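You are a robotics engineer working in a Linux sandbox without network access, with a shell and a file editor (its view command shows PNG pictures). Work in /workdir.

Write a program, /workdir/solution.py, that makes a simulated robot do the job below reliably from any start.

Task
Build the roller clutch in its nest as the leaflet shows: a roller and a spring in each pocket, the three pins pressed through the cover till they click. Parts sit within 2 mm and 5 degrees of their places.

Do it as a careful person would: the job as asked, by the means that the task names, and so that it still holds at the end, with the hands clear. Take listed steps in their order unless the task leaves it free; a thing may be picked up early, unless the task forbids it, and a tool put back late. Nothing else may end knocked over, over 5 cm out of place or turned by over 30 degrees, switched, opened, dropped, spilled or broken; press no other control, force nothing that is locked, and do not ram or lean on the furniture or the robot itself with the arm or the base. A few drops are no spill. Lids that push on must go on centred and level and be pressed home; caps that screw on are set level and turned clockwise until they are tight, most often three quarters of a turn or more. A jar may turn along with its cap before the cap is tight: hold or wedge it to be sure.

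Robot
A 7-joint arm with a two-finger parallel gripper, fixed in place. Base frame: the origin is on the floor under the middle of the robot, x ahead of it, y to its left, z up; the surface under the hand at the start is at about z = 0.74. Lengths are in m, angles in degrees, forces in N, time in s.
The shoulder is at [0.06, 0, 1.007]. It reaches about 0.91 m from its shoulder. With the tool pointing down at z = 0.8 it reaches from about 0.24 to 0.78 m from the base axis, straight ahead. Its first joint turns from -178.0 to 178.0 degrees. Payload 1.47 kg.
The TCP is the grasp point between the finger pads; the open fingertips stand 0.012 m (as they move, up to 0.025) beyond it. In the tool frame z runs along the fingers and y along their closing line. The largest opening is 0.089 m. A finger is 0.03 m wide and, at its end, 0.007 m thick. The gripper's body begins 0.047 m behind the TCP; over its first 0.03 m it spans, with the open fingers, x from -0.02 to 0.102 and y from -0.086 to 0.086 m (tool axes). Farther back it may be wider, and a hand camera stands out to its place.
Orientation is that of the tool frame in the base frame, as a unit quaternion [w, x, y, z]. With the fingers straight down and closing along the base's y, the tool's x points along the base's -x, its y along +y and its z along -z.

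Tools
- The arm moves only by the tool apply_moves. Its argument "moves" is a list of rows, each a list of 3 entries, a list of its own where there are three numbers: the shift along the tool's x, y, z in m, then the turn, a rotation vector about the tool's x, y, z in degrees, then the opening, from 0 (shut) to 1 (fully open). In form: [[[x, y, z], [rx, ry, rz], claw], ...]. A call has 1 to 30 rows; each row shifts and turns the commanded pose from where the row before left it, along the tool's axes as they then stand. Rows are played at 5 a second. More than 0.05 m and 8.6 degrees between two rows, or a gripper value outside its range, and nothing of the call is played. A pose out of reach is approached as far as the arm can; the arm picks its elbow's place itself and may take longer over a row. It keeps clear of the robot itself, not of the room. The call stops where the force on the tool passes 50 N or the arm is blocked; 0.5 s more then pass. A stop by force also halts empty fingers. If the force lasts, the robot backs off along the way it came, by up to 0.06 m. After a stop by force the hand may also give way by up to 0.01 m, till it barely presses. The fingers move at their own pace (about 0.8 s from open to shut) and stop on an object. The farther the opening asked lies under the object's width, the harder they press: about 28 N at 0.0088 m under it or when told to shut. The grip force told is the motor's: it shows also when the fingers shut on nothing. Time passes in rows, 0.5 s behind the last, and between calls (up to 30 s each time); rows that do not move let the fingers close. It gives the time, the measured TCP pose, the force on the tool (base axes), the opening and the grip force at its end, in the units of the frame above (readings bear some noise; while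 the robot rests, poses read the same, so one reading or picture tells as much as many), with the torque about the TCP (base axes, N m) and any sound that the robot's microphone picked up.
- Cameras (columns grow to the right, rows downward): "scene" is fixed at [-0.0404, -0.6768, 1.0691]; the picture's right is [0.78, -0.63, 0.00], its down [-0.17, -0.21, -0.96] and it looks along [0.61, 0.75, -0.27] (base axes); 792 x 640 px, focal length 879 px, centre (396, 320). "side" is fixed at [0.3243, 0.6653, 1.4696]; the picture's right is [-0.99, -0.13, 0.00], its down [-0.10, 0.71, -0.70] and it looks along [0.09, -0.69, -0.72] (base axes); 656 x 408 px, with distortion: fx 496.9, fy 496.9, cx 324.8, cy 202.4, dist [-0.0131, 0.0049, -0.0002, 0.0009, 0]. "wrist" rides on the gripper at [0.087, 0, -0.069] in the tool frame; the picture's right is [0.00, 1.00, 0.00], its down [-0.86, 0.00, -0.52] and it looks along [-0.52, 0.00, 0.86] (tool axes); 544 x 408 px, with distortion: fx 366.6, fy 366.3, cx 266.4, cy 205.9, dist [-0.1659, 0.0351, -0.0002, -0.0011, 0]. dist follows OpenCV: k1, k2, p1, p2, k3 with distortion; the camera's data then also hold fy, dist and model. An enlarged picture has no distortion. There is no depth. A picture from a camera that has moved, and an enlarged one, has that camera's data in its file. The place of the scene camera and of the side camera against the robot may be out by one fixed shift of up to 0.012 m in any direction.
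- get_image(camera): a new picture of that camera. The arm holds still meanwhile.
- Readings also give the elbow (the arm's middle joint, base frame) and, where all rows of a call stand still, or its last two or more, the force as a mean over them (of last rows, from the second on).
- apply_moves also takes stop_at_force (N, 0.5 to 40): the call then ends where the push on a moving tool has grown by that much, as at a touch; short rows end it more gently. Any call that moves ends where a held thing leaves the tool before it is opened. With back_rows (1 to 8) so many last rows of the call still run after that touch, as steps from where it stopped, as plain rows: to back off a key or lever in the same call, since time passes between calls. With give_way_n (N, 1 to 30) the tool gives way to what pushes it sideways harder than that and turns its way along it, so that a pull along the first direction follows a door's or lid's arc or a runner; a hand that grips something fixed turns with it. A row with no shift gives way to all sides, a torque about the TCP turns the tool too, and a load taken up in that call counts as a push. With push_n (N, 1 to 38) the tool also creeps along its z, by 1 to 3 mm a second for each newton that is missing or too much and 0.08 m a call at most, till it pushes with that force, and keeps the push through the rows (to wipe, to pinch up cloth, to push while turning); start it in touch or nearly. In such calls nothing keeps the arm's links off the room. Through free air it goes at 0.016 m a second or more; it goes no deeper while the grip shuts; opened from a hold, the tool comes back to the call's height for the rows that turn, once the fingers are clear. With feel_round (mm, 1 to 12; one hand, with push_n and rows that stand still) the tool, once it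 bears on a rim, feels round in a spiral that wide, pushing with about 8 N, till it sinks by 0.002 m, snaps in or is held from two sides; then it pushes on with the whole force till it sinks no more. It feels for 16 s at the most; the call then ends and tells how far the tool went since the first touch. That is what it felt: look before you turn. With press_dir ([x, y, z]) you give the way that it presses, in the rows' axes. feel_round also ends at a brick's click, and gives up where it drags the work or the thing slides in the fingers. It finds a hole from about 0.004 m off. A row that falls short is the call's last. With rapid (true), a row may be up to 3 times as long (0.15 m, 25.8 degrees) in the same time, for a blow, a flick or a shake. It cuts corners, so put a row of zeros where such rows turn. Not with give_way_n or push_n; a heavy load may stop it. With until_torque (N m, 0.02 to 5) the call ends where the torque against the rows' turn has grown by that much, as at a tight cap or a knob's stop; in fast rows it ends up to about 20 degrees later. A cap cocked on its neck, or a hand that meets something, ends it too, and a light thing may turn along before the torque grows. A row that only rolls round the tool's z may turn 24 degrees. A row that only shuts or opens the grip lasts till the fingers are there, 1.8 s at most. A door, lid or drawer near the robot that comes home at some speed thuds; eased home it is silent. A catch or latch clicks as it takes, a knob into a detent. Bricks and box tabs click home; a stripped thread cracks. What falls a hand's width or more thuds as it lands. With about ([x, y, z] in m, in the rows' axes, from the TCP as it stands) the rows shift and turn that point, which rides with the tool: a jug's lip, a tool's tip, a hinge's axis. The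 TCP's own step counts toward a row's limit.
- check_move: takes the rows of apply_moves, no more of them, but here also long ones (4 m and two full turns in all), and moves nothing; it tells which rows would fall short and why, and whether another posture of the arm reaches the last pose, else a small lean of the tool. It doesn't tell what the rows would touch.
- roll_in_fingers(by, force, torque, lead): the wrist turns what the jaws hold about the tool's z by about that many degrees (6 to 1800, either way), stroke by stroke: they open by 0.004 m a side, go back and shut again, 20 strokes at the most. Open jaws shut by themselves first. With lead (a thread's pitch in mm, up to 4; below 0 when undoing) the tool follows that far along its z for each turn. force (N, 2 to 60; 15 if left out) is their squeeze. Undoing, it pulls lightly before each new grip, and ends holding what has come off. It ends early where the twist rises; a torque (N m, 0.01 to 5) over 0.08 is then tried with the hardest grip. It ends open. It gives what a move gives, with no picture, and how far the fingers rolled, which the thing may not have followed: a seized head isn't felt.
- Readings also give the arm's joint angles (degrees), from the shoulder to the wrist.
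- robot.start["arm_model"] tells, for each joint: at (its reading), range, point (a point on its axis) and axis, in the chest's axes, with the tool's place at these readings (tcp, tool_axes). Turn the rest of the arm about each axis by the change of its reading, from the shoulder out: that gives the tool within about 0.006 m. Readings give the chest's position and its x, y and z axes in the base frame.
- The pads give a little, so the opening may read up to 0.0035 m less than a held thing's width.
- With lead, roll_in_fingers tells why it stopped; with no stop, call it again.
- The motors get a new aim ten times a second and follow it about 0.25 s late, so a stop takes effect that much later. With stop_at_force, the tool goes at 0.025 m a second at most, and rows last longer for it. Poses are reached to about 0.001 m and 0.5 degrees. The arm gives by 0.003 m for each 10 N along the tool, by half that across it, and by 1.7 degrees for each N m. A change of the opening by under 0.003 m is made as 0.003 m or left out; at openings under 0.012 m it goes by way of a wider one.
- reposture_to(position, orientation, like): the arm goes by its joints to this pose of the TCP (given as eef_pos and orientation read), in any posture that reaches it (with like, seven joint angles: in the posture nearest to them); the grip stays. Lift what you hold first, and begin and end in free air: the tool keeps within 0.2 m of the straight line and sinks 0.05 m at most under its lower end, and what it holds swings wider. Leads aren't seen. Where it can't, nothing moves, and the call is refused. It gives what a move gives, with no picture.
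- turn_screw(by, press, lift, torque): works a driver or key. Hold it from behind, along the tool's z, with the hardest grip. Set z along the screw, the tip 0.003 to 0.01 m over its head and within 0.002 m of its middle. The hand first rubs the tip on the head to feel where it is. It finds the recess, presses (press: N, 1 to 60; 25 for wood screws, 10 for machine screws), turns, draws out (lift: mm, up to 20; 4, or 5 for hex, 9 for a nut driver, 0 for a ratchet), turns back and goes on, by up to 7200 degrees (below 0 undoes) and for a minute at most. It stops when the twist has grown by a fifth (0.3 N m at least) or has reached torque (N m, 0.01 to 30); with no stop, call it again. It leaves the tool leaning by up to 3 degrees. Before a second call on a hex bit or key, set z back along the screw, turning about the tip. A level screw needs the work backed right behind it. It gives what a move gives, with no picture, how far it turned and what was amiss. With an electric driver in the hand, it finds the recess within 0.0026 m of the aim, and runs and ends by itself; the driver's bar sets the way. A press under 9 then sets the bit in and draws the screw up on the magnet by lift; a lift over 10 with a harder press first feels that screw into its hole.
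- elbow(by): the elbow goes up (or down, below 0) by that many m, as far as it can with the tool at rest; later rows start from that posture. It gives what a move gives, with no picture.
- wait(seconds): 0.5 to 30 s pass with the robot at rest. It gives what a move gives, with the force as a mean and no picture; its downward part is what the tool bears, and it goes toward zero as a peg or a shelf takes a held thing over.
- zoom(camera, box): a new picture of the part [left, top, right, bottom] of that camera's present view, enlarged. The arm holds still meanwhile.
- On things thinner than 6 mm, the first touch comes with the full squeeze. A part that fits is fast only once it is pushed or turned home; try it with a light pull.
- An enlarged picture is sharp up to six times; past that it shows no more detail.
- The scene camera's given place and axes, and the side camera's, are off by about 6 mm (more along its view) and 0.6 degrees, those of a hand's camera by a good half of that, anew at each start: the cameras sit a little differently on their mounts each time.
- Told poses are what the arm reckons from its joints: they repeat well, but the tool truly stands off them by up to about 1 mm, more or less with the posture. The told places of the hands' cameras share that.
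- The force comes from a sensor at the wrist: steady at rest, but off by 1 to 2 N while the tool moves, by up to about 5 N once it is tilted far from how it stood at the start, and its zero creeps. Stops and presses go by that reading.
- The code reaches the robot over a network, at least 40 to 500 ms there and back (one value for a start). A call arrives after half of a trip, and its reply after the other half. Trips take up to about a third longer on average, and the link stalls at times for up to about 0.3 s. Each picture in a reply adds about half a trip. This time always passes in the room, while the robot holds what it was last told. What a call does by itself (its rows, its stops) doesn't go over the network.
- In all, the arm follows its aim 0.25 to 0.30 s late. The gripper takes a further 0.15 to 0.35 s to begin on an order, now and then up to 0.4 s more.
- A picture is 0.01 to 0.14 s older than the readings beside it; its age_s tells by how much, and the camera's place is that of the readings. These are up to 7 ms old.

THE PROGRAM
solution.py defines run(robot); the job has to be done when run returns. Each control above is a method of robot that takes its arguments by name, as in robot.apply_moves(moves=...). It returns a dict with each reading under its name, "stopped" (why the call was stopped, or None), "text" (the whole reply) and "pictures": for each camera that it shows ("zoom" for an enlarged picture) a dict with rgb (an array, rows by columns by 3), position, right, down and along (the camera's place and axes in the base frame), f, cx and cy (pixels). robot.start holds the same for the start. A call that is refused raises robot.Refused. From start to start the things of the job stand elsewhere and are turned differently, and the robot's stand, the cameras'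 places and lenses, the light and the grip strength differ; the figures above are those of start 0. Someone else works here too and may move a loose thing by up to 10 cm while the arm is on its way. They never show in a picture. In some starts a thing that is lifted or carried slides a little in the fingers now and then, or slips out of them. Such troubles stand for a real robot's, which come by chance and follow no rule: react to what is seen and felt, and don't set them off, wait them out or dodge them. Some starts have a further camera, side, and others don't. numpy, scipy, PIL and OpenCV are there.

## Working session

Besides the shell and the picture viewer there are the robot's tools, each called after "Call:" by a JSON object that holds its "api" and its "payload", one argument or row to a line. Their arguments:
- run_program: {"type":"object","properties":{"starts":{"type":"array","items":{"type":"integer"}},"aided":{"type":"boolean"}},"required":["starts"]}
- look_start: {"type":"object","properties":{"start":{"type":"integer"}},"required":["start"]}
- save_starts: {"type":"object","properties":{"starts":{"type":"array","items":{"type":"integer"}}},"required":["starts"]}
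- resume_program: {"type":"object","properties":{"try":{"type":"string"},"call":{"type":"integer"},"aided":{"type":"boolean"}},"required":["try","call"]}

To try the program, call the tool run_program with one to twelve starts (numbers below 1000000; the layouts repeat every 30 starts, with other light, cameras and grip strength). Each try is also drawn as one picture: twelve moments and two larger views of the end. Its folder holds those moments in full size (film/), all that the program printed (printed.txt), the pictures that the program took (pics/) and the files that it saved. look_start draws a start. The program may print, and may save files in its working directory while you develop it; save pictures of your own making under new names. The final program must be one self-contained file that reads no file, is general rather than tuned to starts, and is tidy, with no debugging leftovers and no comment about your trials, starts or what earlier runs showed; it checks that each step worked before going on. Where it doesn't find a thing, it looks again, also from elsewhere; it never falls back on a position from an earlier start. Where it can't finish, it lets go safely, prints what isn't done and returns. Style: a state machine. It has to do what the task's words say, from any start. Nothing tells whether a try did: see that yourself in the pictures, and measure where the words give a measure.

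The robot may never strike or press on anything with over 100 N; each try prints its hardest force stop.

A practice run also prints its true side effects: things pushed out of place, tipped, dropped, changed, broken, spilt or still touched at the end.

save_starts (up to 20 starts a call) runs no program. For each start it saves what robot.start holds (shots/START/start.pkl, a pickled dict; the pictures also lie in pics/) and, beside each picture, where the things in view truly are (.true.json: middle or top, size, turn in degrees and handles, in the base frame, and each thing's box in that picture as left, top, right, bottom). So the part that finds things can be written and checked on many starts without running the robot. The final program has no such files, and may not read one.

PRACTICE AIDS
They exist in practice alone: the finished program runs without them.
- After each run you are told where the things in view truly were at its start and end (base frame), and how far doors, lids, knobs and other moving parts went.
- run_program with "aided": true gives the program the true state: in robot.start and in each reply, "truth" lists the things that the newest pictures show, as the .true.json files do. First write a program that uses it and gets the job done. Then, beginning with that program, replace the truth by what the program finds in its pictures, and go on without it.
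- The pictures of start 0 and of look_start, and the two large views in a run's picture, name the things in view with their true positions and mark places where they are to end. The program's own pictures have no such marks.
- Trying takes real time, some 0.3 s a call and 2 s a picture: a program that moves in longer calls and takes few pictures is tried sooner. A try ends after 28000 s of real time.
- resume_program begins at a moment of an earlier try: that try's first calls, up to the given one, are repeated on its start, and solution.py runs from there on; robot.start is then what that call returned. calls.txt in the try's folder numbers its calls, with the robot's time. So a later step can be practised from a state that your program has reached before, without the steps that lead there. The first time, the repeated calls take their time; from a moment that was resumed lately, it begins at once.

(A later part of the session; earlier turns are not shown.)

```bash
cd /workdir && cat src/h_job.py
```

```text
# ---------------------------------------------------------------- the job

@dataclass(eq=False)
class Seat:
    """A place in the clutch, in the housing's frame."""
    kind: str
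    pose: Pose
    rim: float              # the height from which the part is lowered into it
    outward: float = 0.0    # the heading away from the housing's axis
    filled: bool = False    # the part has been seen in it
    felt: bool = False      # the part has been felt to go all the way down
    error: Pose = Pose()    # where the part has been seen, counted from its place
    nudges: int = 0

    @property
    def along(self):
        """How far the top of a roller or spring stands from its place, toward the pocket's wide end."""
        return self.error((0, 0, 19))[1]

    def askew(self, degrees, mm):
        """Whether the part stands turned or aside in its place by more than that; the cover's holes allow a third of the turn."""
        if self.kind == "spring":
            return abs(self.error.yaw) > degrees or self.along < -mm
        if self.kind == "cover":
            return abs(self.error.yaw) > degrees / 3
        return self.kind == "roller" and self.along > 1.5 + mm

    @property
    def done(self):
        return self.filled and self.felt and (self.nudges > 3 or not self.askew(2.5, 1))


def leaflet_seats():
    """The seats in the order of the leaflet's steps."""
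    seats = [Seat("ring", Pose((0, 0, RING_SEAT)), HOUSING_TOP), Seat("race", Pose((0, 0, POCKET_FLOOR)), HOUSING_TOP)]
    for kind, place in (("roller", (30.4, 0.0, POCKET_FLOOR)), ("spring", (30.7, SPRING_PLACE, POCKET_FLOOR))):
        seats += [Seat(kind, Pose(axes=turn(z=angle)) @ Pose(place), HOUSING_TOP, angle) for angle in range(0, 360, 60)]
    seats.append(Seat("cover", Pose((0, 0, HOUSING_TOP), turn(z=FIRST_HOLE)), POCKET_FLOOR + SHAPES["race"].height))
    for angle in FIRST_HOLE + vec(0, 120, 240):
        foot = PIN_CIRCLE * toward(angle) + (HOUSING_TOP + COVER_PLATE - 16) * UP
        seats.append(Seat("pin", Pose(foot), HOUSING_TOP + COVER_PLATE, angle))
    return seats


class Job:
    """A state machine: each state is a method that returns the next one, or None at the end."""
    MOST_MISHAPS, MOST_SEARCHES, MOST_APPROACHES, LOOKING_OPENING = 12, 6, 60, 26

    def __init__(self, robot):
        self.arm = Arm(robot)
        self.seats = leaflet_seats()
        self.housing = self.bench = None
        self.parts, self.shunned, self.vacated = [], [], []
        self.seat, self.part, self.grasp, self.held = self.seats[0], None, None, None
        self.mishaps = self.searches = self.approaches = self.surveys = self.seen_high = 0
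        self.unsure = False

    def run(self):
        state = self.find_housing
        while state:
            try:
                state = state()
            except (Mishap, self.arm.robot.Refused) as trouble:
                print(f"{state.__name__}: {trouble}")
                self.mishaps += 1
                self.unsure = True
                state = self.recover if self.mishaps <= self.MOST_MISHAPS + 3 else None
        missing = [seat.kind for seat in self.seats if not seat.done or seat.askew(5, 2)]
        print("Not done: " + ", ".join(missing) if missing else "The clutch is built.")

    # -- what stands where

    def seats_of(self, *kinds):
        return [seat for seat in self.seats if seat.kind in kinds]

    def roller_beside(self, spring):
        return next(seat for seat in self.seats_of("roller") if seat.outward == spring.outward)

    def built(self):
        return [Part(seat.kind, self.housing @ seat.pose) for seat in self.seats if seat.filled]

    def obstacles(self):
        return Obstacles(self.bench, [part for part in self.parts if part is not self.part and part.score > 0.28] + self.built())

    def promise(self, part):
        """How likely a part is there and can be had; failures at its place count against it."""
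        return part.score - 0.2 * sum(apart(part.middle, old.p) < 25 for old in self.shunned)

    def fitting_turn(self):
        """The tool's yaw at the seat that twists the wrist least, and the side of the pads for the part."""
        straight = bearing(self.housing.p)
        if self.seat.kind in SMALL:
            outward = self.housing.yaw + self.seat.outward
            return (outward, -1) if abs(wrap(outward - straight)) < 80 else (outward + 180, 1)
        if self.seat.kind == "cover" and self.held:
            error = (self.housing @ self.seat.pose).yaw - (tool_pose(UP, straight) @ self.held).yaw
            return straight + wrap(error, 120), 0
        return straight, 0

    def righting_pitch(self):
        """The tool's pitch at which the held part stands upright."""
        axis = self.held.axes[:, 2]
        return wrap(np.degrees(np.arctan2(axis[0], -axis[2])), 180 if self.part.kind in ("roller", "ring") else 360)

    def tool_at(self, foot):
        """The tool pose that has the held part upright over its seat with its foot at that height."""
        tool = tool_pose((0, 0, 0), self.fitting_turn()[0], self.righting_pitch())
        return tool.shifted((*self.housing(self.seat.pose.p)[:2], foot) - (tool @ self.held).p)

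    # -- getting about

    def hand_cloud(self):
        """Points on the hand and on what it holds, in the tool frame."""
        points = hand_points(round(max(self.arm.width, self.arm.opening)))
        return np.vstack([points, self.held(self.part.shape.hull)]) if self.held else points

    def above(self, pose, gap, margin, obstacles):
        """That pose, raised as far as needed to keep the hand and its load `gap` above all that is within `margin`."""
        return pose.shifted(max(obstacles.depth(pose(self.hand_cloud()), margin).max() + gap, 0) * UP)

    def travel(self, *goals):
        """Goes up, across by way of these poses and down to the last, clear of everything on the map."""
        arm, obstacles, cloud = self.arm, self.obstacles(), self.hand_cloud()
        for stops in ([arm.aim, *goals], [arm.aim, drawn_in(arm.aim), *goals[:-1], drawn_in(goals[-1]), goals[-1]]):
            route, easy = [], True
            for start, goal in zip(stops, stops[1:]):
                way = [start] + arm.way(start, goal, 25, 10)
                height = max(pose.p[2] + max(obstacles.depth(pose(cloud), 20).max() + 14, 50 - pose(cloud)[:, 2].min())
                             for pose in way)
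                way = [pose.shifted(max(height - pose.p[2], 0) * UP) for pose in way]
                route, easy = route + [way[0], way[-1]], easy and all(map(within_reach, way[1:-1]))
            if easy:
                break
        arm.move(*route, goals[-1], brisk=not self.held)

    def way_round(self, goal):
        """Poses that bring a small part round the housing to its seat, never over the bore or other pockets."""
        start, centre = self.arm.aim, self.housing.p * (1, 1, 0)
        outward = heading(self.housing(self.seat.pose.p) - centre)
        sweep = wrap(heading(start.p - centre) - outward)
        angles = [outward + np.sign(sweep) * angle for angle in (125, 75, 25) if angle < abs(sweep) - 10]
        first, last = (wrap(pose.yaw - bearing(pose.p)) for pose in (start, goal))
        poses = []
        for angle, twist in zip(angles, np.linspace(first, last, len(angles) + 1)[1:]):
            place = centre + 85 * toward(angle) + goal.p[2] * UP
            poses.append(tool_pose(place, bearing(place) + twist))
        return poses

    def let_go(self, lift):
        """Eases the grip and then opens it a little, so that the fingers guide the part as it drops."""
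        width = self.arm.width
        for opening in (width - 2, width + 1.3, max(width + 7, 16)):
            self.arm.grip(opening)
        self.held = None
        self.arm.move(self.arm.aim.shifted(lift * UP), settle=1)

    # -- looking

    def sweep(self, radius, pitch, angles):
        """Pictures of strips of the bench from high up."""
        views = []
        for angle in angles:
            self.arm.move(camera_over(around_shoulder(radius, angle, 340), angle, pitch), brisk=True)
            views += [self.arm.zoom([left, 0, left + 290, 218]) for left in (0, 254)]
        return views

    def look_down(self, twist, pitch, height):
        """A picture of the whole housing from above, with the tool so turned."""
        top, yaw = self.housing((0, 0, HOUSING_TOP)), bearing(self.housing.p) + twist
        pose = camera_over(top + height * (UP + np.tan(np.radians(19 - pitch)) * toward(yaw)), yaw, pitch)
        self.arm.opening = self.LOOKING_OPENING
        self.arm.raise_elbow()
        if self.bench:
            self.travel(self.above(pose, 10, 8, self.obstacles()))
        else:
            self.arm.move(pose, brisk=True)
        return self.arm.look_at(top, 58)

    def locate_housing(self, view):
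        """Takes the housing's place from a picture that shows it clearly; it has some play in its nest."""
        view, cover = view.copy(), self.seats_of("cover")[0]
        for part in self.built():
            if part.kind in ("race", "pin"):
                view.hide(part.corners[part.corners[:, 2] > HOUSING_TOP])
        if self.held:
            view.hide((view.tool @ self.held)(self.part.shape.hull * 1.05))
        kind, within = ("cover", cover.pose @ Pose(axes=cover.error.axes)) if cover.filled else ("housing", Pose())
        pose, score = match(view, SHAPES[kind], self.housing @ within, 3, STANDING)
        if score > 0.3:
            self.housing = Pose(pose.p * (1, 1, 0), self.housing.axes if cover.filled else turn(z=pose.yaw))

    def look_into(self, seat, view):
        """Notes whether the seat has its part; `view` shows the housing from straight above."""
        place, hue = self.housing @ seat.pose, self.bench.hue
        if seat.kind in ("roller", "spring"):
            view = self.arm.look_at(place((0, 3, 19)), 16)
        starts = {"roller": [Pose((0, along, 0)) for along in (0, 2.5, 5, 7.5, 10)]
                  + [resting("roller", turn(x=-lean), vec(0, 5.5, 0), 0) for lean in (29, 42)],
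                  "spring": [Pose(axes=turn(z=angle) @ end) for angle, end in product((0, -8, 8), (np.eye(3), MIRROR))],
                  "pin": [Pose(proud * UP) for proud in (0, 5, 10)]}.get(seat.kind, [Pose()])
        shape = SHAPES.get(seat.kind + " end", SHAPES[seat.kind])
        play = LEVEL if seat.kind in ("roller", "spring") else STANDING
        pose, score = max((match(view, shape, place @ start, 1.5, play) for start in starts), key=lambda trial: trial[1])
        if seat.kind == "cover":
            pose = match_holes([view], pose)[0]
        error = seat.error = place.inverse() @ pose
        if seat.kind == "ring":
            seat.filled = score > 0.4 and colour_at([view], pose((20.5, 0, 8)), hue)[0] < -0.5 and error.p[2] < 4
        elif seat.kind == "spring":
            seat.filled = score > 0.4 and colour_at([view], pose((0, 0, 19)), hue)[0] > 0.4 and apart(error.p, (0, 0)) < 2.2
        else:
            seat.filled = score > (0.45 if seat.kind == "roller" else 0.34)
        seat.felt = seat.felt and seat.filled

    def viewpoints(self, yaw, pitch):
        """Two tool poses for a close look at the chosen part, turned as near to `yaw` as leaves the sight free."""
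        middle, small = self.part.middle, self.part.kind in SMALL
        others, everything = self.obstacles(), Obstacles(self.bench, self.parts + self.built())
        inward = np.sign(450 - apart(middle, SHOULDER)) * toward(bearing(middle))
        choices = []
        for aside, lean in product(sorted(range(-150, 181, 30), key=abs), (pitch, 20, 35)):
            poses, cost = [], abs(aside) / 30 + abs(lean - pitch) / 15
            for slant in np.radians(vec(8, 28) - lean if small else vec(16, 24) - lean):
                eye = middle + (135 if small else 165) * (np.cos(slant) * UP + np.sin(slant) * toward(yaw + aside))
                nearer = (self.above(camera_over(eye + way * inward, yaw + aside, lean), 10, 20, everything)
                          for way in range(0, 80, 8))
                poses.append(next(filter(within_reach, nearer), None))
                if poses[-1]:
                    sight = np.linspace(middle + 5 * UP, poses[-1](MOUNT.p), 50)
                    cost += sum((others.depth(sight, margin) > 0).sum() for margin in (0, 4, 8)) / 1.5
            choices += [(cost, poses)] * all(poses)
            if choices and min(cost for cost, _ in choices) <= abs(aside) / 30:
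                break
        return min(choices, key=lambda choice: choice[0], default=(0, []))[1]

    def inspect(self, yaw, pitch):
        """Measures the chosen part in two close pictures, the tool turned as it will be for the grasp."""
        part, views = self.part, []
        for pose in self.viewpoints(yaw, pitch):
            self.travel(pose)
            views.append(self.arm.look_at(part.middle, part.shape.radius + 16))
        lookalikes = ["roller", "pin"] if part.kind == "roller" else [part.kind]
        for reach in (6, 17):
            found = identify(views, lookalikes, part.middle, part.level * (part.level > 6), reach, self.bench.hue, True)
            if found and found.kind == part.kind and found.score > (0.42 if part.kind in SMALL else 0.33):
                if min(fit([view], part.shape, found.pose, LEVEL, 0.6)[1] for view in views) > 0.25:
                    break
        else:
            return None
        flat = abs(wrap(found.pose.tilt, 90)) < 8
        floors = [0, PLATE_TOP] + [HOUSING_TOP + COVER_PLATE * (part.kind == "pin")] * int(flat)
        self.seen_high = next((found.level - floor for floor in floors if abs(found.level - floor) < 3.5), 0)
        return found.pose.shifted(-self.seen_high * UP)

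    def sight_held(self, pushed=False):
        """Looks at the part in the fingers and notes where it has slid, swung or been pushed up; tells whether it was seen."""
        shape, held = self.part.shape, self.held
        view = self.arm.look_at((self.arm.pose @ held)(shape.middle), shape.radius + 12)
        tool = view.tool.shifted(self.seen_high * (self.grasp.tool.axes[2] @ view.tool.axes.T))
        middle = held(shape.middle)

        def best_fit(starts, swing):
            slid = [slide([view], shape, tool @ pose, 0.8 if pushed else 8, 0.8) for pose in starts]
            pose = max(slid, key=lambda trial: trial[1] + 0.03 * (trial is slid[0]))[0]
            return fit([view], shape, pose, vec(4, 1, 4, swing / 8, swing, 10), 1.2, tool.axes)

        if pushed:
            pose, score = best_fit([held.shifted(-way * UP) for way in range(13)], 15)
        else:
            swings = [Pose(middle, turn(y=angle)) @ held.shifted(-middle) for angle in (0, -8, 8, -16, 16, -28, 28)]
            straight, swung = best_fit([held], 0), best_fit(swings, 15)
            doubt = 0.25 if self.part.upright and self.part.kind in SMALL else 0.08
            pose, score = swung if swung[1] > straight[1] + doubt else straight
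        if score < 0.3:
< truncated lines 275-337 >
...hunned if old.purpose == "look"])
        self.bench.settle(larger)
        self.part, self.parts = None, larger + find_small_parts(views, self.bench, larger)
        return self.choose if self.surveys == 1 else self.search_housing

    def search_housing(self):
        """Looks for a part that has come down on the clutch itself."""
        if not all(seat.filled for seat in self.seats_of(self.seat.kind)):
            views = [self.look_down(twist, pitch, 190) for twist, pitch in ((70, 0), (0, 19), (-70, 0))]
            stray = find_on_housing(views, self.seat.kind, self.bench, self.built())
            if stray.score > 0.4:
                self.parts.append(stray)
        return self.choose

    # -- states: fetching a part

    def choose(self):
        """Takes the next seat in the leaflet's order, and the likeliest part for it."""
        self.unsure = False
        seat = next((seat for seat in self.seats if not seat.done), None)
        if seat is None:
            return self.finish
        if seat is not self.seat:
            self.seat, self.vacated, self.mishaps, self.searches, self.approaches = seat, [], 0, 0, 0
        parts = [part for part in self.parts if part.kind == seat.kind and self.promise(part) > 0.28 - 0.12 * self.searches]
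        strays = [part for part in parts if part.level > 28]
        if seat.filled and not strays:
            return self.nudge if seat.felt else self.press
        self.part = max(strays or parts, key=self.promise, default=None)
        self.approaches += bool(self.part)
        self.searches += not self.part
        if self.searches > self.MOST_SEARCHES or self.approaches > self.MOST_APPROACHES:
            print(f"No {seat.kind} can be found and fetched.")
            return self.finish
        return self.approach if self.part else self.survey

    def approach(self):
        """Looks closely at the part and settles on a grasp."""
        arm, part, side = self.arm, self.part, self.fitting_turn()[1]
        arm.opening = self.LOOKING_OPENING
        arm.unwind()
        grasp = best_grasp(part, side, self.obstacles(), self.shunned, bearing(part.middle))
        doubt = Grasp("look", part.middle, 0, 0, 0, 0)
        self.shunned.append(doubt)
        for _ in range(3):
            yaw, pitch = (grasp.yaw, np.clip(grasp.pitch, 0, 35)) if grasp else (bearing(part.middle), 30)
            pose = self.inspect(yaw, pitch)
            if pose is None:
                self.parts.remove(part)
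                if part.score < 0.4 or self.mishaps:
                    return self.choose
                raise Mishap(f"the {part.kind} is not where it was seen")
            moved = apart(pose(part.shape.middle), part.middle) > 7
            part.pose, part.score = pose, 1.0
            self.parts = [part] + [other for other in self.parts
                                   if apart(other.middle, part.middle) > (9 if other.score > 0.45 else 17)]
            if part.kind not in SMALL:
                self.bench.settle([part])
            grasp = best_grasp(part, side, self.obstacles(), self.shunned, yaw)
            if grasp is None:
                doubt.purpose = "none"
                raise Mishap(f"the {part.kind} cannot be grasped where it is")
            if abs(wrap(grasp.yaw - yaw)) < 12 and not moved:
                break
        self.shunned.remove(doubt)
        self.grasp = grasp
        return self.drag if grasp.purpose == "drag" else self.pick

    def drag(self):
        """Draws a part that no grasp can get at into the open, with the shut fingertips bearing on its top."""
        arm, part, tool = self.arm, self.part, self.grasp.tool
        self.shunned.append(self.grasp)
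        arm.grip(0)
        self.travel(self.above(tool.shifted(26 * UP), 3, 8, self.obstacles()))
        arm.draw(tool, way_out(part, tool, self.obstacles()), 4)
        part.pose = part.pose.shifted(0.9 * (arm.pose.p - tool.p) * (1, 1, 0))
        return self.choose

    def pick(self):
        arm, grasp, part = self.arm, self.grasp, self.part
        arm.opening = grasp.opening
        over = grasp.tool.shifted((part.corners[:, 2].max() + 4 - grasp.tool(hand_points(grasp.opening))[:, 2].min()) * UP)
        self.shunned.append(grasp)
        self.travel(self.above(over, 3, 8, self.obstacles()))
        if not arm.feel(grasp.tool, force=4) and arm.pose.p[2] > grasp.p[2] + 1.5:
            raise Mishap(f"the fingers met something on their way down to the {part.kind}")
        arm.grip(0)
        turnable = grasp.purpose == "shift" and part.kind in SMALL
        if not (4 if turnable else grasp.width - 3.5) < arm.width < grasp.width + 2:
            raise Mishap(f"the fingers closed to {arm.width:.1f} mm, not on the {part.kind}")
        self.shunned.pop()
        arm.gripped = arm.width
        self.held = arm.pose.inverse() @ (squared(part, grasp.yaw, arm.width) if turnable else part.pose)
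        self.held.p[1] -= self.held(part.shape.middle)[1]
        return self.carry if grasp.purpose == "fit" and not self.seat.filled else self.set_down

    def set_down(self):
        """Takes the held part to a free spot, and stands it up there if the grasp allows that."""
        arm, part = self.arm, self.part
        stays_lying = self.grasp.purpose == "shift" and not part.upright

        def place():
            pitch = self.grasp.pitch if stays_lying else np.clip(self.righting_pitch(), SHALLOWEST - 8, STEEPEST + 4)
            spot = free_spot(part, self.held, pitch, self.fitting_turn()[1], self.bench, self.obstacles(), self.vacated)
            return spot or self.grasp.tool

        self.vacated.append(part.middle)
        goal, before = place(), self.held
        self.travel(goal.shifted(12 * UP))
        if self.sight_held() and self.held is not before:
            goal = place()
            self.travel(goal.shifted(12 * UP))
        arm.move(goal.shifted(5 * UP))
        arm.feel(goal.shifted(-3 * UP), force=2, stride=1.0)
        part.pose = arm.pose @ self.held
        part.pose.p[2] -= part.level
        self.let_go(25)
        return self.recover if self.unsure else self.choose

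    # -- states: fitting it

    def carry(self):
        """Brings the part over its seat, and measures the housing and the part in the fingers there."""
        arm, seat, before = self.arm, self.seat, self.held
        goal = self.tool_at(seat.rim + 12)
        if seat.kind in SMALL:
            self.travel(*self.way_round(goal), goal)
            self.locate_housing(arm.look_at(self.housing((0, 0, HOUSING_TOP)), 52))
        else:
            self.travel(goal)
        if not self.sight_held() or abs(self.righting_pitch()) > 8 or abs(self.held.p[0] - before.p[0]) > 4:
            raise Mishap(f"the {seat.kind} sits badly in the fingers")
        return self.insert

    def wedge_in(self, offset, slant):
        """Slips the spring in at a slant between the pocket's end and a roller that is in its way."""
        frame, edge = self.housing @ self.seat.pose, vec(0, -4.35, 0)
        upright = frame.inverse() @ self.tool_at(POCKET_FLOOR).shifted(offset)

        def leaning(angle, along, depth):
            """The spring's low edge that far from the pocket's end and that deep in it."""
            place = (0, POCKET_END - SPRING_PLACE - along, HOUSING_TOP - POCKET_FLOOR - depth)
            return frame @ Pose(place, turn(x=angle)) @ Pose(-edge) @ upright

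        width, slope = 8.7 * np.cos(np.radians(slant)), np.tan(np.radians(slant))
        self.arm.move(self.tool_at(self.seat.rim + 6), leaning(slant, 0.5, -3))
        way = [leaning(slant, 0.5, 0.5 * slope - 0.3), leaning(slant, width + 0.5, (width + 0.5) * slope - 0.5)]
        way += [leaning(angle, 8.7 * np.cos(np.radians(angle)) + 0.5, width * slope) for angle in np.linspace(slant, 0, 5)[1:]]
        return self.arm.feel(*way, force=12, stride=1.0)

    def attempts(self):
        """Offsets from the seat (outward, round the housing) to try in turn, each with a slant for a spring."""
        offsets = [(0, 0), (0.8, 0), (-0.8, 0), (0, 0.8), (0, -0.8), (1.7, 0), (-1.7, 0), (0, 1.6), (0, -1.6)]
        straight = [(offset, 0) for offset in offsets]
        if self.seat.kind != "spring":
            return straight
        crowding = self.roller_beside(self.seat).along
        slanted = [((out, 0), 20 if crowding < 5 else 30) for out in (0, 0.7, -0.7, 0, 1.3, -1.3)]
        return straight[:4] + slanted[:3] + straight[5:7] if crowding < 1.2 else slanted

    def insert(self):
        """Lowers the part into its seat as far as the fingers can follow, trying round about where it catches."""
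        arm, seat = self.arm, self.seat
        floor = HOUSING_TOP + COVER_PLATE * (seat.kind in ("pin", "cover"))
        for offset, slant in self.attempts():
            offset = turn(z=self.housing.yaw + seat.outward) @ (*offset, 0)
            tips = self.tool_at(0)(hand_points(round(arm.width)))[:, 2].min()
            foot = max(seat.pose.p[2] - 1.0, floor + 0.6 - tips)
            deep = max(foot, 41.0) if seat.kind == "pin" else foot + (0.8 if seat.kind == "ring" else 2.2)
            arm.move(self.tool_at(seat.rim + 2.5).shifted(offset))
            unloaded = arm.force
            if slant and not self.wedge_in(offset, slant):
                arm.move(arm.aim.shifted(6 * UP), settle=1)
                continue
            arm.feel(self.tool_at(foot).shifted(offset), force=4, stride=1.2)
            arm.work_down(self.tool_at(deep).p[2], unloaded, 14 if slant else 10 if seat.kind in ("pin", "cover") else 8)
            stiff = seat.kind in SMALL and (arm.force - unloaded)[2] > 6
            if stiff:
                self.sight_held(pushed=True)
            reached = (arm.pose @ self.held).p[2]
            if reached < HOLDS[seat.kind].entered:
                arm.relax(unloaded)
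                self.let_go(seat.rim + self.part.shape.height + 3 - reached - tips)
                self.parts.remove(self.part)
                seat.felt = seat.kind in ("roller", "spring") and reached < deep + 0.5 and not stiff
                return self.check if seat.felt else self.press
            arm.move(arm.aim.shifted((seat.rim + 2.5 - reached + arm.pose.p[2] - arm.aim.p[2]) * UP), settle=1)
        raise Mishap(f"the {seat.kind} does not go into its place")

    def press(self):
        """Presses the part home with the fingertips, and feels whether its top is where it should be."""
        arm, seat, hold = self.arm, self.seat, HOLDS[self.seat.kind]
        top = seat.pose.p[2] + SHAPES[seat.kind].height
        top = max(top, HOUSING_TOP) if seat.kind in SMALL else top
        spot = self.housing(seat.pose.p + hold.offset * toward(seat.outward))
        goal = tool_pose((*spot[:2], top + fingertip(hold.pressing[0])), self.fitting_turn()[0])
        arm.grip(hold.pressing[0])
        self.travel(goal.shifted(max(62 - top, 18) * UP))
        unloaded, clicks = arm.force, arm.clicks
        if arm.feel(goal.shifted(4 * UP), force=4, stride=2.5):
            arm.feel(goal.shifted(-3 * UP), force=4, stride=1.0)
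        arm.work_down(goal.p[2] + 0.8, unloaded, hold.pressing[1])
        proud = arm.pose.p[2] - goal.p[2]
        arm.move(goal.shifted(max(70 - top, 25) * UP), settle=1)
        seat.felt = -2 < proud < (1.9 if arm.clicks > clicks else 1.4)
        if not seat.felt:
            raise Mishap(f"the top of the {seat.kind} is {proud:.1f} mm off its height")
        return self.check

    def stroke(self, lean, outward, top, start, end, pressure):
        """Draws the inner edge of the shut fingertips along the pocket, bearing lightly on what is at that height."""
        (yaw, side), frame = self.fitting_turn(), self.housing @ self.seat.pose
        tool = tool_pose((0, 0, 0), yaw, -side * lean)
        tool = tool.shifted(frame((outward, start, top - POCKET_FLOOR)) - tool((15 * side, 0, fingertip(0))))
        self.arm.grip(0)
        self.travel(tool.shifted(26 * UP))
        self.arm.draw(tool, (end - start) * frame.axes[:, 1], pressure)

    def turn_cover(self):
        """Takes the cover by its hub where it lies and turns its holes over the housing's."""
        arm, hold, error = self.arm, HOLDS["cover"], self.seat.error
        hub = (self.housing @ self.seat.pose @ error)((0, 0, hold.tips[0] + fingertip(hold.width)))
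        grasp = tool_pose(hub, bearing(hub))
        arm.opening = hold.width + 10
        self.travel(grasp.shifted(25 * UP))
        if not arm.feel(grasp, force=4):
            raise Mishap("the fingers met something on their way down to the cover")
        arm.grip(0)
        arm.feel(tool_pose(hub, bearing(hub) - error.yaw), force=10)
        self.let_go(25)

    def nudge(self):
        """Turns the cover; lays a spring flat against the pocket's end; tips a leaning roller back, or draws it to its place."""
        seat = self.seat
        seat.nudges += 1
        if seat.kind == "cover":
            self.turn_cover()
        elif seat.kind == "spring":
            self.stroke(20, 0, HOUSING_TOP - 1, -5.5, -2.5, 4)
        elif seat.error.tilt > 10 or seat.along > 7.5 and seat.nudges == 1:
            self.stroke(0, -7, HOUSING_TOP, 25, 8, 2)
        else:
            self.stroke(20, 0, HOUSING_TOP - 1, min(seat.along + 1.5, 8), 0.5, 4)
        return self.check

    def check(self):
        """Looks whether the part is in its seat; after a mishap, and at the end of a step, at all seats of its kind."""
        seat, alike = self.seat, self.seats_of(self.seat.kind)
        twist = np.clip(wrap(self.arm.aim.yaw - bearing(self.housing.p)), -70, 70)
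        view = self.look_down(twist, 19, 160)
        if seat.kind != "cover":
            self.locate_housing(view)
        for other in alike if self.unsure or seat is alike[-1] else [seat]:
            self.look_into(other, view)
            if other.kind == "spring":
                self.look_into(self.roller_beside(other), view)
        if seat.kind == "pin" and not any(pin.filled for pin in alike):
            self.look_into(self.seats_of("cover")[0], view)
        if self.unsure:
            return self.survey
        if not seat.filled:
            raise Mishap(f"the {seat.kind} is not seen in its place")
        return self.choose

    # -- states: trouble and the end

    def recover(self):
        """Sets down what is still held, gets clear and looks at everything afresh."""
        arm = self.arm
        if arm.gripped and self.mishaps <= self.MOST_MISHAPS + 1:
            arm.move(arm.aim.shifted(30 * UP))
            return self.set_down
        if arm.gripped:
            arm.feel(arm.aim.shifted(-arm.aim.p[2] * UP), force=3)
        self.held = None
        arm.grip(min(arm.width + 8, FULL_OPENING))
        arm.rise(150)
        if self.mishaps > self.MOST_MISHAPS:
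            return self.finish
        arm.unwind()
        return self.check if self.bench else self.find_housing

    def finish(self):
        self.arm.rise(220)
        return None


def run(robot):
    Job(robot).run()
```

```bash
cd /workdir && sed -n 272,340p src/h_job.py
```

```text
            doubt = 0.25 if self.part.upright and self.part.kind in SMALL else 0.08
            pose, score = swung if swung[1] > straight[1] + doubt else straight
        if score < 0.3:
            return False
        if self.part.kind == "cover":
            matched, clearness = match_holes([view], pose, 20)
            pose = matched if clearness > 0.35 else pose
        seen, sight = tool.inverse() @ pose, held.p - MOUNT.p
        change = seen @ held.inverse()
        across = np.linalg.norm(np.cross(seen.p - held.p, sight)) / np.linalg.norm(sight)
        if across > 1.7 or np.linalg.norm(seen.p - held.p) > 3.5 or change.tilt > 3.5:
            self.held = seen
        elif self.part.kind == "cover":
            self.held = Pose(held.p, turn(z=change.yaw) @ held.axes)
        return True

    # -- states: getting to know the bench

    def find_housing(self):
        self.arm.opening = self.LOOKING_OPENING
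        for radius, angle in product((545, 470, 620), (0, 20, -20)):
            views = self.sweep(radius, 16, [angle]) + [self.arm.zoom([127, 0, 417, 218])]
            found = find_large(views, "housing", GRID[..., 0] < 690)
            if found.score > 0.3 and seeing(views, found.pose((0, 0, HOUSING_TOP)), margin=35):
                self.housing = found.pose
                return self.calibrate
        print("The housing is nowhere to be seen.")
        return self.finish

    def calibrate(self):
        """Finds how the camera sits on the hand by looking at the housing from all sides."""
        self.arm.mount_error = Pose()
        stands = ((0, 10, 165), (-110, 0, 170), (-70, 30, 150), (-45, 0, 135), (45, 0, 135), (70, 30, 150), (110, 0, 170))
        self.arm.mount_error, self.housing = sight_mount([self.look_down(*stand) for stand in stands], self.housing)
        return self.gauge

    def gauge(self):
        """Touches the top of the housing, and from then on counts heights from the bench under it."""
        arm, top = self.arm, self.housing((0, 0, HOUSING_TOP))
        arm.opening = 66
        goal = tool_pose(top + fingertip(arm.opening) * UP, bearing(top))
        arm.move(goal.shifted(40 * UP), goal.shifted(5 * UP))
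        arm.feel(goal.shifted(-4.5 * UP), force=3, stride=1.0)
        level = arm.pose.p[2] - fingertip(arm.width) - HOUSING_TOP
        arm.move(goal.shifted(60 * UP), settle=1)
        arm.origin = arm.origin + level * UP
        arm.aim, self.housing.p[2] = arm.aim.shifted(-level * UP), 0
        return self.survey

    def survey(self):
        """Maps the bench and all loose parts; each survey looks from other places than the last, every second farther out."""
        self.arm.rise(240)
        self.arm.opening = self.LOOKING_OPENING
        self.surveys += 1
        stagger, views = (0, 30, -25, 15, -10)[(self.surveys - 1) % 5], []
        rings = [(365, 8), (455, 16), (585, 16), (690, 24)] + [(690, 36)] * (self.surveys % 2 == 0)
        for (radius, pitch), way in zip(rings, (1, -1, 1, -1, 1)):
            self.arm.unwind()
            radius += stagger
            ends = np.degrees(np.arcsin(np.clip((self.housing.p[1] + vec(-310, 310) + stagger) / radius, -0.8, 0.8)))
            count = int(np.radians(ends[1] - ends[0]) * radius / 240) + 2
            views += self.sweep(radius, pitch, np.linspace(*ends, count)[::way])
        self.bench = self.bench or Bench(self.housing, views)
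        self.bench.learn(views)
        kinds = [seat.kind for seat in self.seats_of("cover", "race", "ring")[::-1] if not seat.filled]
        larger = find_large_parts(views, self.bench, kinds, [old.p for old in self.shunned if old.purpose == "look"])
        self.bench.settle(larger)
        self.part, self.parts = None, larger + find_small_parts(views, self.bench, larger)
        return self.choose if self.surveys == 1 else self.search_housing
```

```bash
cd /workdir && cat src/c_vision.py && cat dev/lib.py && cat dev/dbg.py
```

```text
# ---------------------------------------------------------------- pictures and model fitting

def camera_mount():
    along = vec(-0.517, 0, 0.856) / np.hypot(0.517, 0.856)
    return Pose((87.0, 0, -69.3), np.c_[(0, 1, 0), np.cross(along, (0, 1, 0)), along])


MOUNT = camera_mount()
CELL, CORNER, CELLS = 2.0, vec(120, -900), (450, 900)      # the map of the bench
GRID = np.dstack([*(np.indices(CELLS) * CELL + CORNER[:, None, None]), np.zeros(CELLS)])


class View:
    """An enlarged wrist picture with its camera's place and its edges."""

    def __init__(self, picture, mount_error, origin=ROUGH_BENCH):
        axes = Rotation.from_matrix(np.c_[picture["right"], picture["down"], picture["along"]]).as_matrix()
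        self.told = Pose(1000 * vec(*picture["position"]) - origin, axes)
        self.camera = self.told @ mount_error
        self.f, self.centre = picture["f"], vec(picture["cx"], picture["cy"]) - 0.5
        self.rgb = np.asarray(picture["rgb"])
        self.size = vec(*self.rgb.shape[1::-1])
        self.hidden = np.zeros(self.rgb.shape[:2], np.uint8)
        red, green, blue = cv2.split(np.log(cv2.GaussianBlur(self.rgb.astype(np.float32), (0, 0), 2) + 3))
        self.hue, self.light = np.float16(np.dstack([green - (red + blue) / 2, blue - red])), np.float16(green)
        image = 4000 * cv2.GaussianBlur(np.log(self.rgb.astype(np.float32) + 40), (0, 0), 0.9)
        gx, gy = (cv2.Sobel(image, -1, a, 1 - a, scale=1 / 8) for a in (1, 0))
        strongest = (gx ** 2 + gy ** 2).argmax(2)[..., None]
        gx, gy = (np.take_along_axis(g, strongest, 2)[..., 0] for g in (gx, gy))
        slope = np.hypot(gx, gy)
        self.faint = max(3.5 * float(np.median(slope)), 24)
        self.even = (slope < max(120, 2.5 * self.faint)) & (self.rgb.max(2) < 254)
        scaled = [np.clip(g * 100 / self.faint, -20000, 20000).astype(np.int16) for g in (gx, gy)]
        self.edge = cv2.Canny(*scaled, 100, 200, L2gradient=True) > 0
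        self.image, self.normal, self.fields = np.int16(image), np.float16(np.arctan2(gy, gx)), {}

    @property
    def tool(self):
        return self.told @ MOUNT.inverse()

    def project(self, points):
        q = (points - self.camera.p) @ self.camera.axes
        return q[..., :2] / np.maximum(q[..., 2:], 1) * self.f + self.centre

    def onto_level(self, pixels, z):
        rays = np.c_[(pixels - self.centre) / self.f, np.ones(len(pixels))] @ self.camera.axes.T
        return self.camera.p + rays * (z - self.camera.p[2]) / np.minimum(rays[:, 2:], -0.05)

    def on_map(self, image, z):
        """An image of this picture's size, laid on that level of the map."""
        lens = np.array([(self.f, 0, self.centre[0]), (0, self.f, self.centre[1]), (0, 0, 1)])
        plane = np.c_[(0, CELL, 0), (CELL, 0, 0), GRID[0, 0] + z * UP - self.camera.p]
        flags = cv2.INTER_NEAREST | cv2.WARP_INVERSE_MAP
        return cv2.warpPerspective(image, lens @ self.camera.axes.T @ plane, CELLS[::-1], flags=flags)

    def laid_flat(self, mask, z, margin=3):
        """The cells of the map where a mask of this picture falls on that level."""
        inside = np.zeros_like(self.hidden)
        inside[margin:-margin, margin:-margin] = (mask & (self.hidden == 0))[margin:-margin, margin:-margin]
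        return self.on_map(inside, z) > 0

    def scale(self, point):
        """Pixels for each mm at that point."""
        return self.f / max((point - self.camera.p) @ self.camera.axes[:, 2], 1)

    def shows(self, pixels, margin=3):
        inside = ((pixels > margin) & (pixels < self.size - 1 - margin)).all(-1)
        return inside & (self.lookup(self.hidden, pixels) == 0)

    def lookup(self, image, pixels):
        at = np.clip(np.rint(pixels), 0, self.size - 1).astype(int)
        return image[at[..., 1], at[..., 0]]

    def copy(self):
        twin = copy(self)
        twin.hidden = self.hidden.copy()
        return twin

    def hide(self, points):
        """Leaves out what lies behind the convex body with these corners."""
        ahead = points[(points - self.camera.p) @ self.camera.axes[:, 2] > 10]
        if len(ahead):
            cv2.fillConvexPoly(self.hidden, cv2.convexHull(np.int32(self.project(ahead))), 1)
            self.edge, self.fields = self.edge & (self.hidden == 0), {}

    def field(self, blur):
        """Edge directions (as doubled angles, in hundredths), spread over `blur` pixels."""
        blur = round(max(blur, 1))
        if blur not in self.fields:
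            angle = 2 * np.float32(self.normal)
            spread = cv2.GaussianBlur(np.dstack([np.cos(angle), np.sin(angle)]) * self.edge[..., None], (0, 0), blur) * 2.5 * blur
            self.fields[blur] = np.int8(100 * spread / np.maximum(np.linalg.norm(spread, axis=2, keepdims=True), 1))
        return self.fields[blur]

    def trace(self, shape, pose):
        """Where the model's edges fall in the picture: points in space, pixels and normals."""
        edges = shape.outline(pose.inverse()(self.camera.p))
        points = pose(edges[:, :3])
        pixels = self.project(points)
        along = self.project(points + 0.01 * edges[:, 3:] @ pose.axes.T) - pixels
        normals = along[:, ::-1] * (1, -1) / np.linalg.norm(along, axis=1, keepdims=True)
        keep = self.shows(pixels)
        return points[keep], pixels[keep], normals[keep]

    def nearest_edges(self, pixels, normals, reach):
        """How far along each normal the picture's edge lies (pixels), and how clear it is (0 to 1)."""
        stride = max(0.5, reach / 12)
        steps = np.arange(-np.ceil(reach / stride) - 2, np.ceil(reach / stride) + 2.5) * stride
        across = pixels[:, None] + normals[:, None] * steps[:, None]
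        profile = 0.0
        for side in (-1.5, 0, 1.5):
            at = (across + side * (normals[:, ::-1] * (1, -1))[:, None]).astype(np.float32)
            profile = profile + cv2.remap(self.image, at, None, cv2.INTER_LINEAR, borderMode=cv2.BORDER_REPLICATE)
        slope = np.abs(profile[:, 2:] - profile[:, :-2]).max(2) / (6 * stride * self.faint)
        before, here, after, steps = slope[:, :-2], slope[:, 1:-1], slope[:, 2:], steps[2:-2]
        merit = ((here > before) & (here >= after)) * np.minimum(here, 4) * np.exp(-(steps / reach) ** 2)
        best = np.arange(len(pixels)), merit.argmax(1)
        bend = np.minimum(before[best] - 2 * here[best] + after[best], -1e-6)
        offset = steps[best[1]] + stride * np.clip((before[best] - after[best]) / (2 * bend), -0.5, 0.5)
        skew = np.cos(self.lookup(self.normal, pixels + normals * offset[:, None]) - np.arctan2(*normals.T[::-1]))
        return offset, (merit[best] > 0) * np.clip(here[best] - 0.6, 0, 1) * (np.abs(skew) > 0.85)


def slide(views, shape, pose, reach, stride=1.0):
    """Tries all level shifts within `reach`; gives the best pose and how well its edges agree."""
    steps = np.arange(-reach, reach + 0.01, stride)
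    shifts = np.array([(x, y, 0) for x in steps for y in steps])
    total, count = np.zeros(len(shifts)), 20
    for view in views:
        points, pixels, normals = view.trace(shape, pose)
        middle = pose(shape.middle)
        moved = pixels + (view.project(middle + shifts) - view.project(middle))[:, None]
        doubled = np.c_[normals[:, 0] ** 2 - normals[:, 1] ** 2, 2 * normals[:, 0] * normals[:, 1]]
        total += np.einsum("snk,nk->s", view.lookup(view.field(0.8 * stride * view.scale(middle)), moved), doubled)
        count += len(points)
    return pose.shifted(shifts[total.argmax()]), total.max() / count / 100


LEVEL = vec(5, 5, 0, 0, 0, 20)
STANDING = vec(5, 5, 2, 0, 0, 20)
FREE = vec(5, 5, 3, 15, 15, 20)


def fit(views, shape, pose, play=LEVEL, reach=1.6, frame=np.eye(3)):
    """Draws a model onto the edges of the pictures; gives its pose and the share of its edges found.

    `play` tells how far it may shift along and turn about the axes of `frame`.
    """
    moved, score = np.zeros(6), 0.0
    for span in (reach, reach, 0.6 * reach, 0.6, 0.4, 0.3, 0.3):
        middle = pose(shape.middle)
        rows, gaps, weights, found = [], [], [], []
        for view in views:
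            points, pixels, normals = view.trace(shape, pose)
            if len(points) == 0:
                continue
            scale = view.scale(middle)
            window = max(span * scale, 1.5)
            offset, clear = view.nearest_edges(pixels, normals, window)
            pull = np.stack([((view.project(points + 0.01 * axis) - pixels) * normals).sum(1) * 100 for axis in frame.T], 1)
            rows.append(np.c_[pull, np.radians(np.cross((points - middle) @ frame, pull))] * play / scale)
            gaps.append(offset / scale)
            weights.append(clear / (1 + (2.5 * offset / window) ** 2))
            found.append(clear * np.exp(-(offset / max(0.25 * scale, 1.0)) ** 2))
        if not rows:
            return pose, 0.0
        rows, gaps, weights, found = map(np.concatenate, (rows, gaps, weights, found))
        step = np.linalg.solve(rows.T * weights @ rows + 0.5 * np.eye(6), rows.T * weights @ gaps - 0.5 * moved)
        moved += step
        spin = turn(*frame @ (step * play)[3:])
        pose = Pose(middle + spin @ (pose.p - middle) + frame @ (step * play)[:3], spin @ pose.axes)
        score = found.sum() / (len(found) + 10)
    return pose, score


def match(view, shape, pose, reach, play):
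    """The pose within `reach` of that one which fits the picture best, and its score."""
    return fit([view], shape, slide([view], shape, pose, reach, 0.5)[0], play, 0.8)


import json,glob,cv2,numpy as np,pickle
def load(f):
    w=json.load(open(f[:-4]+'.json')); w['rgb']=cv2.imread(f)[...,::-1].copy(); return w
NAMES={'clutch roller':'roller','accordion spring':'spring','bronze thrust ring':'ring','inner race':'race','clutch cover':'cover','locking pin':'pin'}
def truth(s):
    T={}
    for f in glob.glob(f'/workdir/shots/{s%30}/pics/*.true.json'):
        for t in json.load(open(f))['things']:
            if t['name'] in NAMES: T[tuple(t['centre'])]=(NAMES[t['name']],np.array(t['centre'])*1e3-[0,0,740],t['yaw'],t['tilt'])
    return list(T.values())
def draw(v,shape,pose,im=None,col=(0,0,255)):
    im=v.rgb[...,::-1].copy() if im is None else im
    for u in v.trace(shape,pose)[1]: cv2.circle(im,tuple(np.int32(u*16)),14,col,-1,cv2.LINE_AA,4)
    return im
np.set_printoptions(precision=2,suppress=True,linewidth=150)
def pics(run):
    """call number -> picture file"""
    d=glob.glob(f'/workdir/runs/{run}')[0]
    calls=[int(l.split()[0]) for l in open(d+'/calls.txt') if l.split()[-1]=='zoom']
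    files=sorted(glob.glob(d+'/pics/*_zoom.png'),key=lambda f:int(f.split('/')[-1].split('_')[0]))
    return dict(zip(calls,files))
def run_setup(run,core):
    import re
    T=open(glob.glob(f'/workdir/runs/{run}')[0]+'/log.txt').read()
    g=re.search(r'calib \d+ \[(.*?)\] \[(.*?)\] \[(.*?)\] (\S+)',T); f=lambda s:np.array([float(x) for x in s.split()])
    err=core.Pose(f(g[1]),core.turn(*f(g[2]))); org=f(re.search(r'origin \[(.*?)\]',T)[1])
    H=core.Pose(f(g[3])*(1,1,0),core.turn(z=float(g[4]))); P=pics(run)
    def view(n):
        v=core.View(load(P[min(k for k in P if k>=n)]),err,org)
        for box in core.hand_boxes(26)[:6]: v.hide(v.tool(list(core.product(*zip(*box)))))
        return v
    return T,H,view


# ================= development logging
import time as _t, os as _os, sys as _sys, random as _random
_CFG=dict(drop=0,displace=0,drops=0,stop=99,mishaps=5)
#CFG
np.set_printoptions(precision=2,suppress=True,linewidth=200)
_LOG=open('log.txt','w'); _N=[0]; _J=[None]; _T={}; _RNG=_random.Random(); _L={}
_NAMES={'clutch roller':'roller','accordion spring':'spring','bronze thrust ring':'ring','inner race':'race','clutch cover':'cover','locking pin':'pin'}
def _p(*a): print(*a,file=_LOG,flush=True)
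def _draw(v,shape,pose,name):
    im=v.rgb[...,::-1].copy()
    for u in v.trace(shape,pose)[1]: cv2.circle(im,tuple(np.int32(u*16)),13,(0,0,255),-1,cv2.LINE_AA,4)
    cv2.imwrite(f'o{_N[0]:04d}_{name}.jpg',im)
def _things(o):
    t=o.get('truth') or []
    if isinstance(t,dict): t=t.get('things',[])
    return [(_NAMES[x['name']],np.array(x['centre'])*1e3-[0,0,740],x['yaw'],x['tilt']) for x in t if x['name'] in _NAMES]
class _R:
    def __init__(s,r): s.r=r; s.start=r.start; s.Refused=r.Refused; s.drops=0
    def __getattr__(s,k):
        def f(**kw):
            j=_J[0]; o=None
            if k=='apply_moves' and j.arm.gripped and s.drops<_CFG['drops'] and _L.pop('fresh',0):
                rows=kw['moves']; rate=_CFG['drop'].get(j.part.kind,0) if isinstance(_CFG['drop'],dict) else _CFG['drop']
                n=len(rows); rate*=_L.setdefault('n'+j.part.kind,0)<_CFG.get('each',9)
                at=_RNG.randrange(int(n*_CFG.get('late',0.3)),n-1) if _RNG.random()<rate else None
                _L['n'+j.part.kind]+=at is not None
                if at is not None:
                    s.drops+=1; w=(j.arm.width+3.5)/89
                    cut=rows[:at]+[[r[0],r[1],w] for r in (rows[at:at+3]+[[[0,0,0],[0,0,0],0]]*3)[:4]]
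                    o=dict(s.r.apply_moves(**{**kw,'moves':cut[:30]})); o['stopped']='INJECTED the held thing left the tool'
            if o is None: o=getattr(s.r,k)(**kw)
            _N[0]+=1
            if k=='zoom': _T['now']=_things(o); _T.setdefault('all',[]).extend(_T['now'])
            else:
                a=j.arm; p=1000*vec(*o['eef_pos'])-a.origin
                opt={x:y for x,y in kw.items() if x not in('moves','position','orientation','like')}
                extra=[x for x in o if x not in ('stops so far','stopped','text','clock','eef_pos','orientation','ft_force','ft_torque','grip_width','gripper_force','joint angles','elbow','chest position','chest axes','pictures','truth','mean force',"joints allow a turn about the tool's z of") and not x.startswith('stopped in')]
                _p(f"   #{_N[0]} t{o['clock']} {k} n{len(kw.get('moves',[]))} {opt or ''} p{np.round(p,1)} e{np.round(p-a.aim.p,1)} w{o['grip_width']*1e3:.1f} F{o['ft_force']} J{np.int32(o['joint angles']).tolist()}",(o['stopped'] or '')[:90])
                if extra and k!='elbow': _p('  NOTE',_N[0],{x:o[x] for x in extra})
            return o
        return f
def _wrap(cls,name,after):
    g=getattr(cls,name)
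    def f(*a,**k):
        r=g(*a,**k); after(r,*a,**k); return r
    f.__name__=name; setattr(cls,name,f)
def _locals(cls,name,after):
    """calls after(locals, result) when the method returns"""
    g=getattr(cls,name); code=g.__code__
    def f(*a,**k):
        box={}
        def prof(fr,ev,arg):
            if ev=='return' and fr.f_code is code: box.update(fr.f_locals)
        old=_sys.getprofile(); _sys.setprofile(prof)
        try: return g(*a,**k)
        finally:
            _sys.setprofile(old)
            try: after(box)
            except Exception as e: _p('  (log)',name,repr(e))
    f.__name__=name; setattr(cls,name,f)
def _state(name):
    g=getattr(Job,name)
    def f(s):
        _L['state']=name; _L['fresh']=name=='carry'
        if name=='approach' and _CFG.get('skip') and s.seat.kind in('roller','spring'):
            for x in s.seats[2:14]: x.filled=x.felt=True
            return s.choose
        _p(f"{name} #{_N[0]} {s.seat.kind}{s.seats.index(s.seat)}")
        if name=='survey': _T['all']=[]
        if name=='approach' and s.seats.index(s.seat)>=_CFG['stop']: return s.finish
        try: return g(s)
        except Exception as e: _p('!!',name,repr(e)); raise
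    f.__name__=name; setattr(Job,name,f)
def _d(p): return f'{p.kind} {np.round(p.middle,1)} y{p.pose.yaw:.0f} t{p.pose.tilt:.0f}{"m" if np.linalg.det(p.pose.axes)<0 else ""} s{p.score:.2f}'
def _near(kind,p):
    c=[t for t in _T.get('now',[]) if t[0]==kind and np.linalg.norm(t[1]-p)<14]
    return min(c,key=lambda t:np.linalg.norm(t[1]-p)) if c else None
def _surveyed(r,s):
    for p in s.parts:
        if 'prefer' in _CFG and apart(p.middle,_CFG['prefer'])<15: p.score=0.99
    _p('  parts',' | '.join(_d(p) for p in s.parts if p.score>0.25))
    seen=[]
    for t in _T['all']:
        if any(np.linalg.norm(t[1]-q)<3 for q in seen): continue
        seen.append(t[1])
        if not any(p.kind==t[0] and np.linalg.norm(p.middle-t[1])<7 for p in s.parts+s.built()):
            _p(f'  MISSED {t[0]} {t[1]} r{apart(t[1],s.housing.p):.0f} y{t[2]} t{t[3]}')
_wrap(Job,'search_housing',_surveyed)
_wrap(Job,'survey',lambda r,s:_surveyed(r,s) if s.surveys==1 else 0)
_wrap(Job,'approach',lambda r,s:_p(f'  grasp {s.grasp.purpose} {s.grasp.p} tw{wrap(s.grasp.yaw-bearing(s.grasp.p)):.0f} pitch{s.grasp.pitch} c{s.grasp.cost:.2f} o{s.grasp.opening}') if r in (s.pick,s.drag) else 0)
def _sh(b):
    _p(f"  housing {b['self'].housing.p[:2]} yaw{b['self'].housing.yaw:.2f} z{b['pose'].p[2]:.1f} s{b['score']:.2f}")
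_locals(Job,'locate_housing',_sh)
def _hd(b):
    s=b['self']; e=b['held']; h=b['tool'].inverse()@b['pose']; m=b['shape'].middle
    t=_near(s.part.kind,(s.arm.pose@e)(m)); tr=f" true{np.round(s.arm.pose.inverse()(t[1]+[0,0,740]-s.arm.origin)-e(m),1)} t{t[3]}" if t else ''
    _p(f"  held exp{e.p} dfoot{h.p-e.p} dmid{h(m)-e(m)} rot{Rotation.from_matrix(h.axes@e.axes.T).as_rotvec(degrees=True)} s{b['score']:.2f}{tr}"); _draw(b['view'],b['shape'],b['pose'],'held')
_locals(Job,'sight_held',_hd)
_locals(Job,'insert',lambda b:_p(f"  reached {b['reached']:.1f} offset {np.round(turn(z=-b['self'].housing.yaw-b['seat'].outward)@b['offset'],1)[:2]} slant {b['slant']}"))
def _li(b):
    s,seat,e=b['self'],b['seat'],b['error']; t=_near(seat.kind,b['pose'](SHAPES[seat.kind].middle))
    tr=f" true{np.round(b['place'].inverse()(t[1])-SHAPES[seat.kind].middle,1)} y{wrap(t[2]-b['place'].yaw,180 if seat.kind=='spring' else 120):.0f} t{t[3]}" if t else ''
    _p(f"  seat {seat.kind}{s.seats.index(seat)} {int(seat.filled)} d{np.round(e((0,0,19))-19*UP if seat.kind=='roller' else e.p,1)} y{e.yaw if seat.kind!='roller' else e.tilt:.1f} s{b['score']:.2f}{tr}")
_locals(Job,'look_into',_li)
_locals(Job,'press',lambda b:_p(f"  proud {b['proud']:.1f} clicks {b['arm'].clicks}"))
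_wrap(Job,'gauge',lambda r,s:_p(f'  origin {s.arm.origin}'))
_ta=Job.tool_at
def _tool_at(s,foot):
    p=_ta(s,foot)
    if s.seat.kind=='roller' and _CFG['displace']:
        t=_L.setdefault(id(s.seat),_RNG.uniform(1.5,9.3) if _RNG.random()<_CFG['displace'] else 0)
        p=p.shifted(t*toward(s.housing.yaw+s.seat.outward+90))
    return p
Job.tool_at=_tool_at
_id=identify
def identify(views,kinds,spot,level,reach,hue=None,closely=False):
    r=_id(views,kinds,spot,level,reach,hue,closely)
    if closely:
        t=_near(kinds[0],r.middle if r else spot)
        _p('  inspect' if reach==6 else '  wider',_d(r) if r else None,'foot',r.level.round(1) if r else '','moved',np.round(r.middle-spot,1) if r else '',f'true{t[1]} y{t[2]} t{t[3]}' if t else '')
        if r:
            for i,v in enumerate(views): _draw(v,r.shape,r.pose,f'part{i}')
    return r
_foh=find_on_housing
def find_on_housing(*a):
    r=_foh(*a); _p('  stray',_d(r)); return r
_cal=reconcile
def reconcile(v,p):
    r=_cal(v,p); _p('  calib',len(v),r[0].p,Rotation.from_matrix(r[0].axes).as_rotvec(degrees=True),r[1].p,r[1].yaw); return r
for _n in ('find_housing','calibrate','survey','search_housing','approach','drag','pick','set_down','carry','insert','press','nudge','check','recover','finish'): _state(_n)
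def run(robot):
    import resource,traceback
    _RNG.seed(int(np.asarray(robot.start['pictures'].get('wrist',{'rgb':0})['rgb'],int).sum())+_CFG.get('seed',0))
    j=Job(_R(robot)); _J[0]=j; j.MOST_MISHAPS=_CFG['mishaps']
    for x in j.seats[:_CFG.get('filled',0)]: x.filled=x.felt=True
    try: j.run()
    except Exception: _p('CRASH',traceback.format_exc()); raise
    _p('cpu',round(_t.process_time()),'MB',resource.getrusage(0).ru_maxrss//1024,'done',sum(s.done for s in j.seats),'clock',j.arm.reply['clock'])
```

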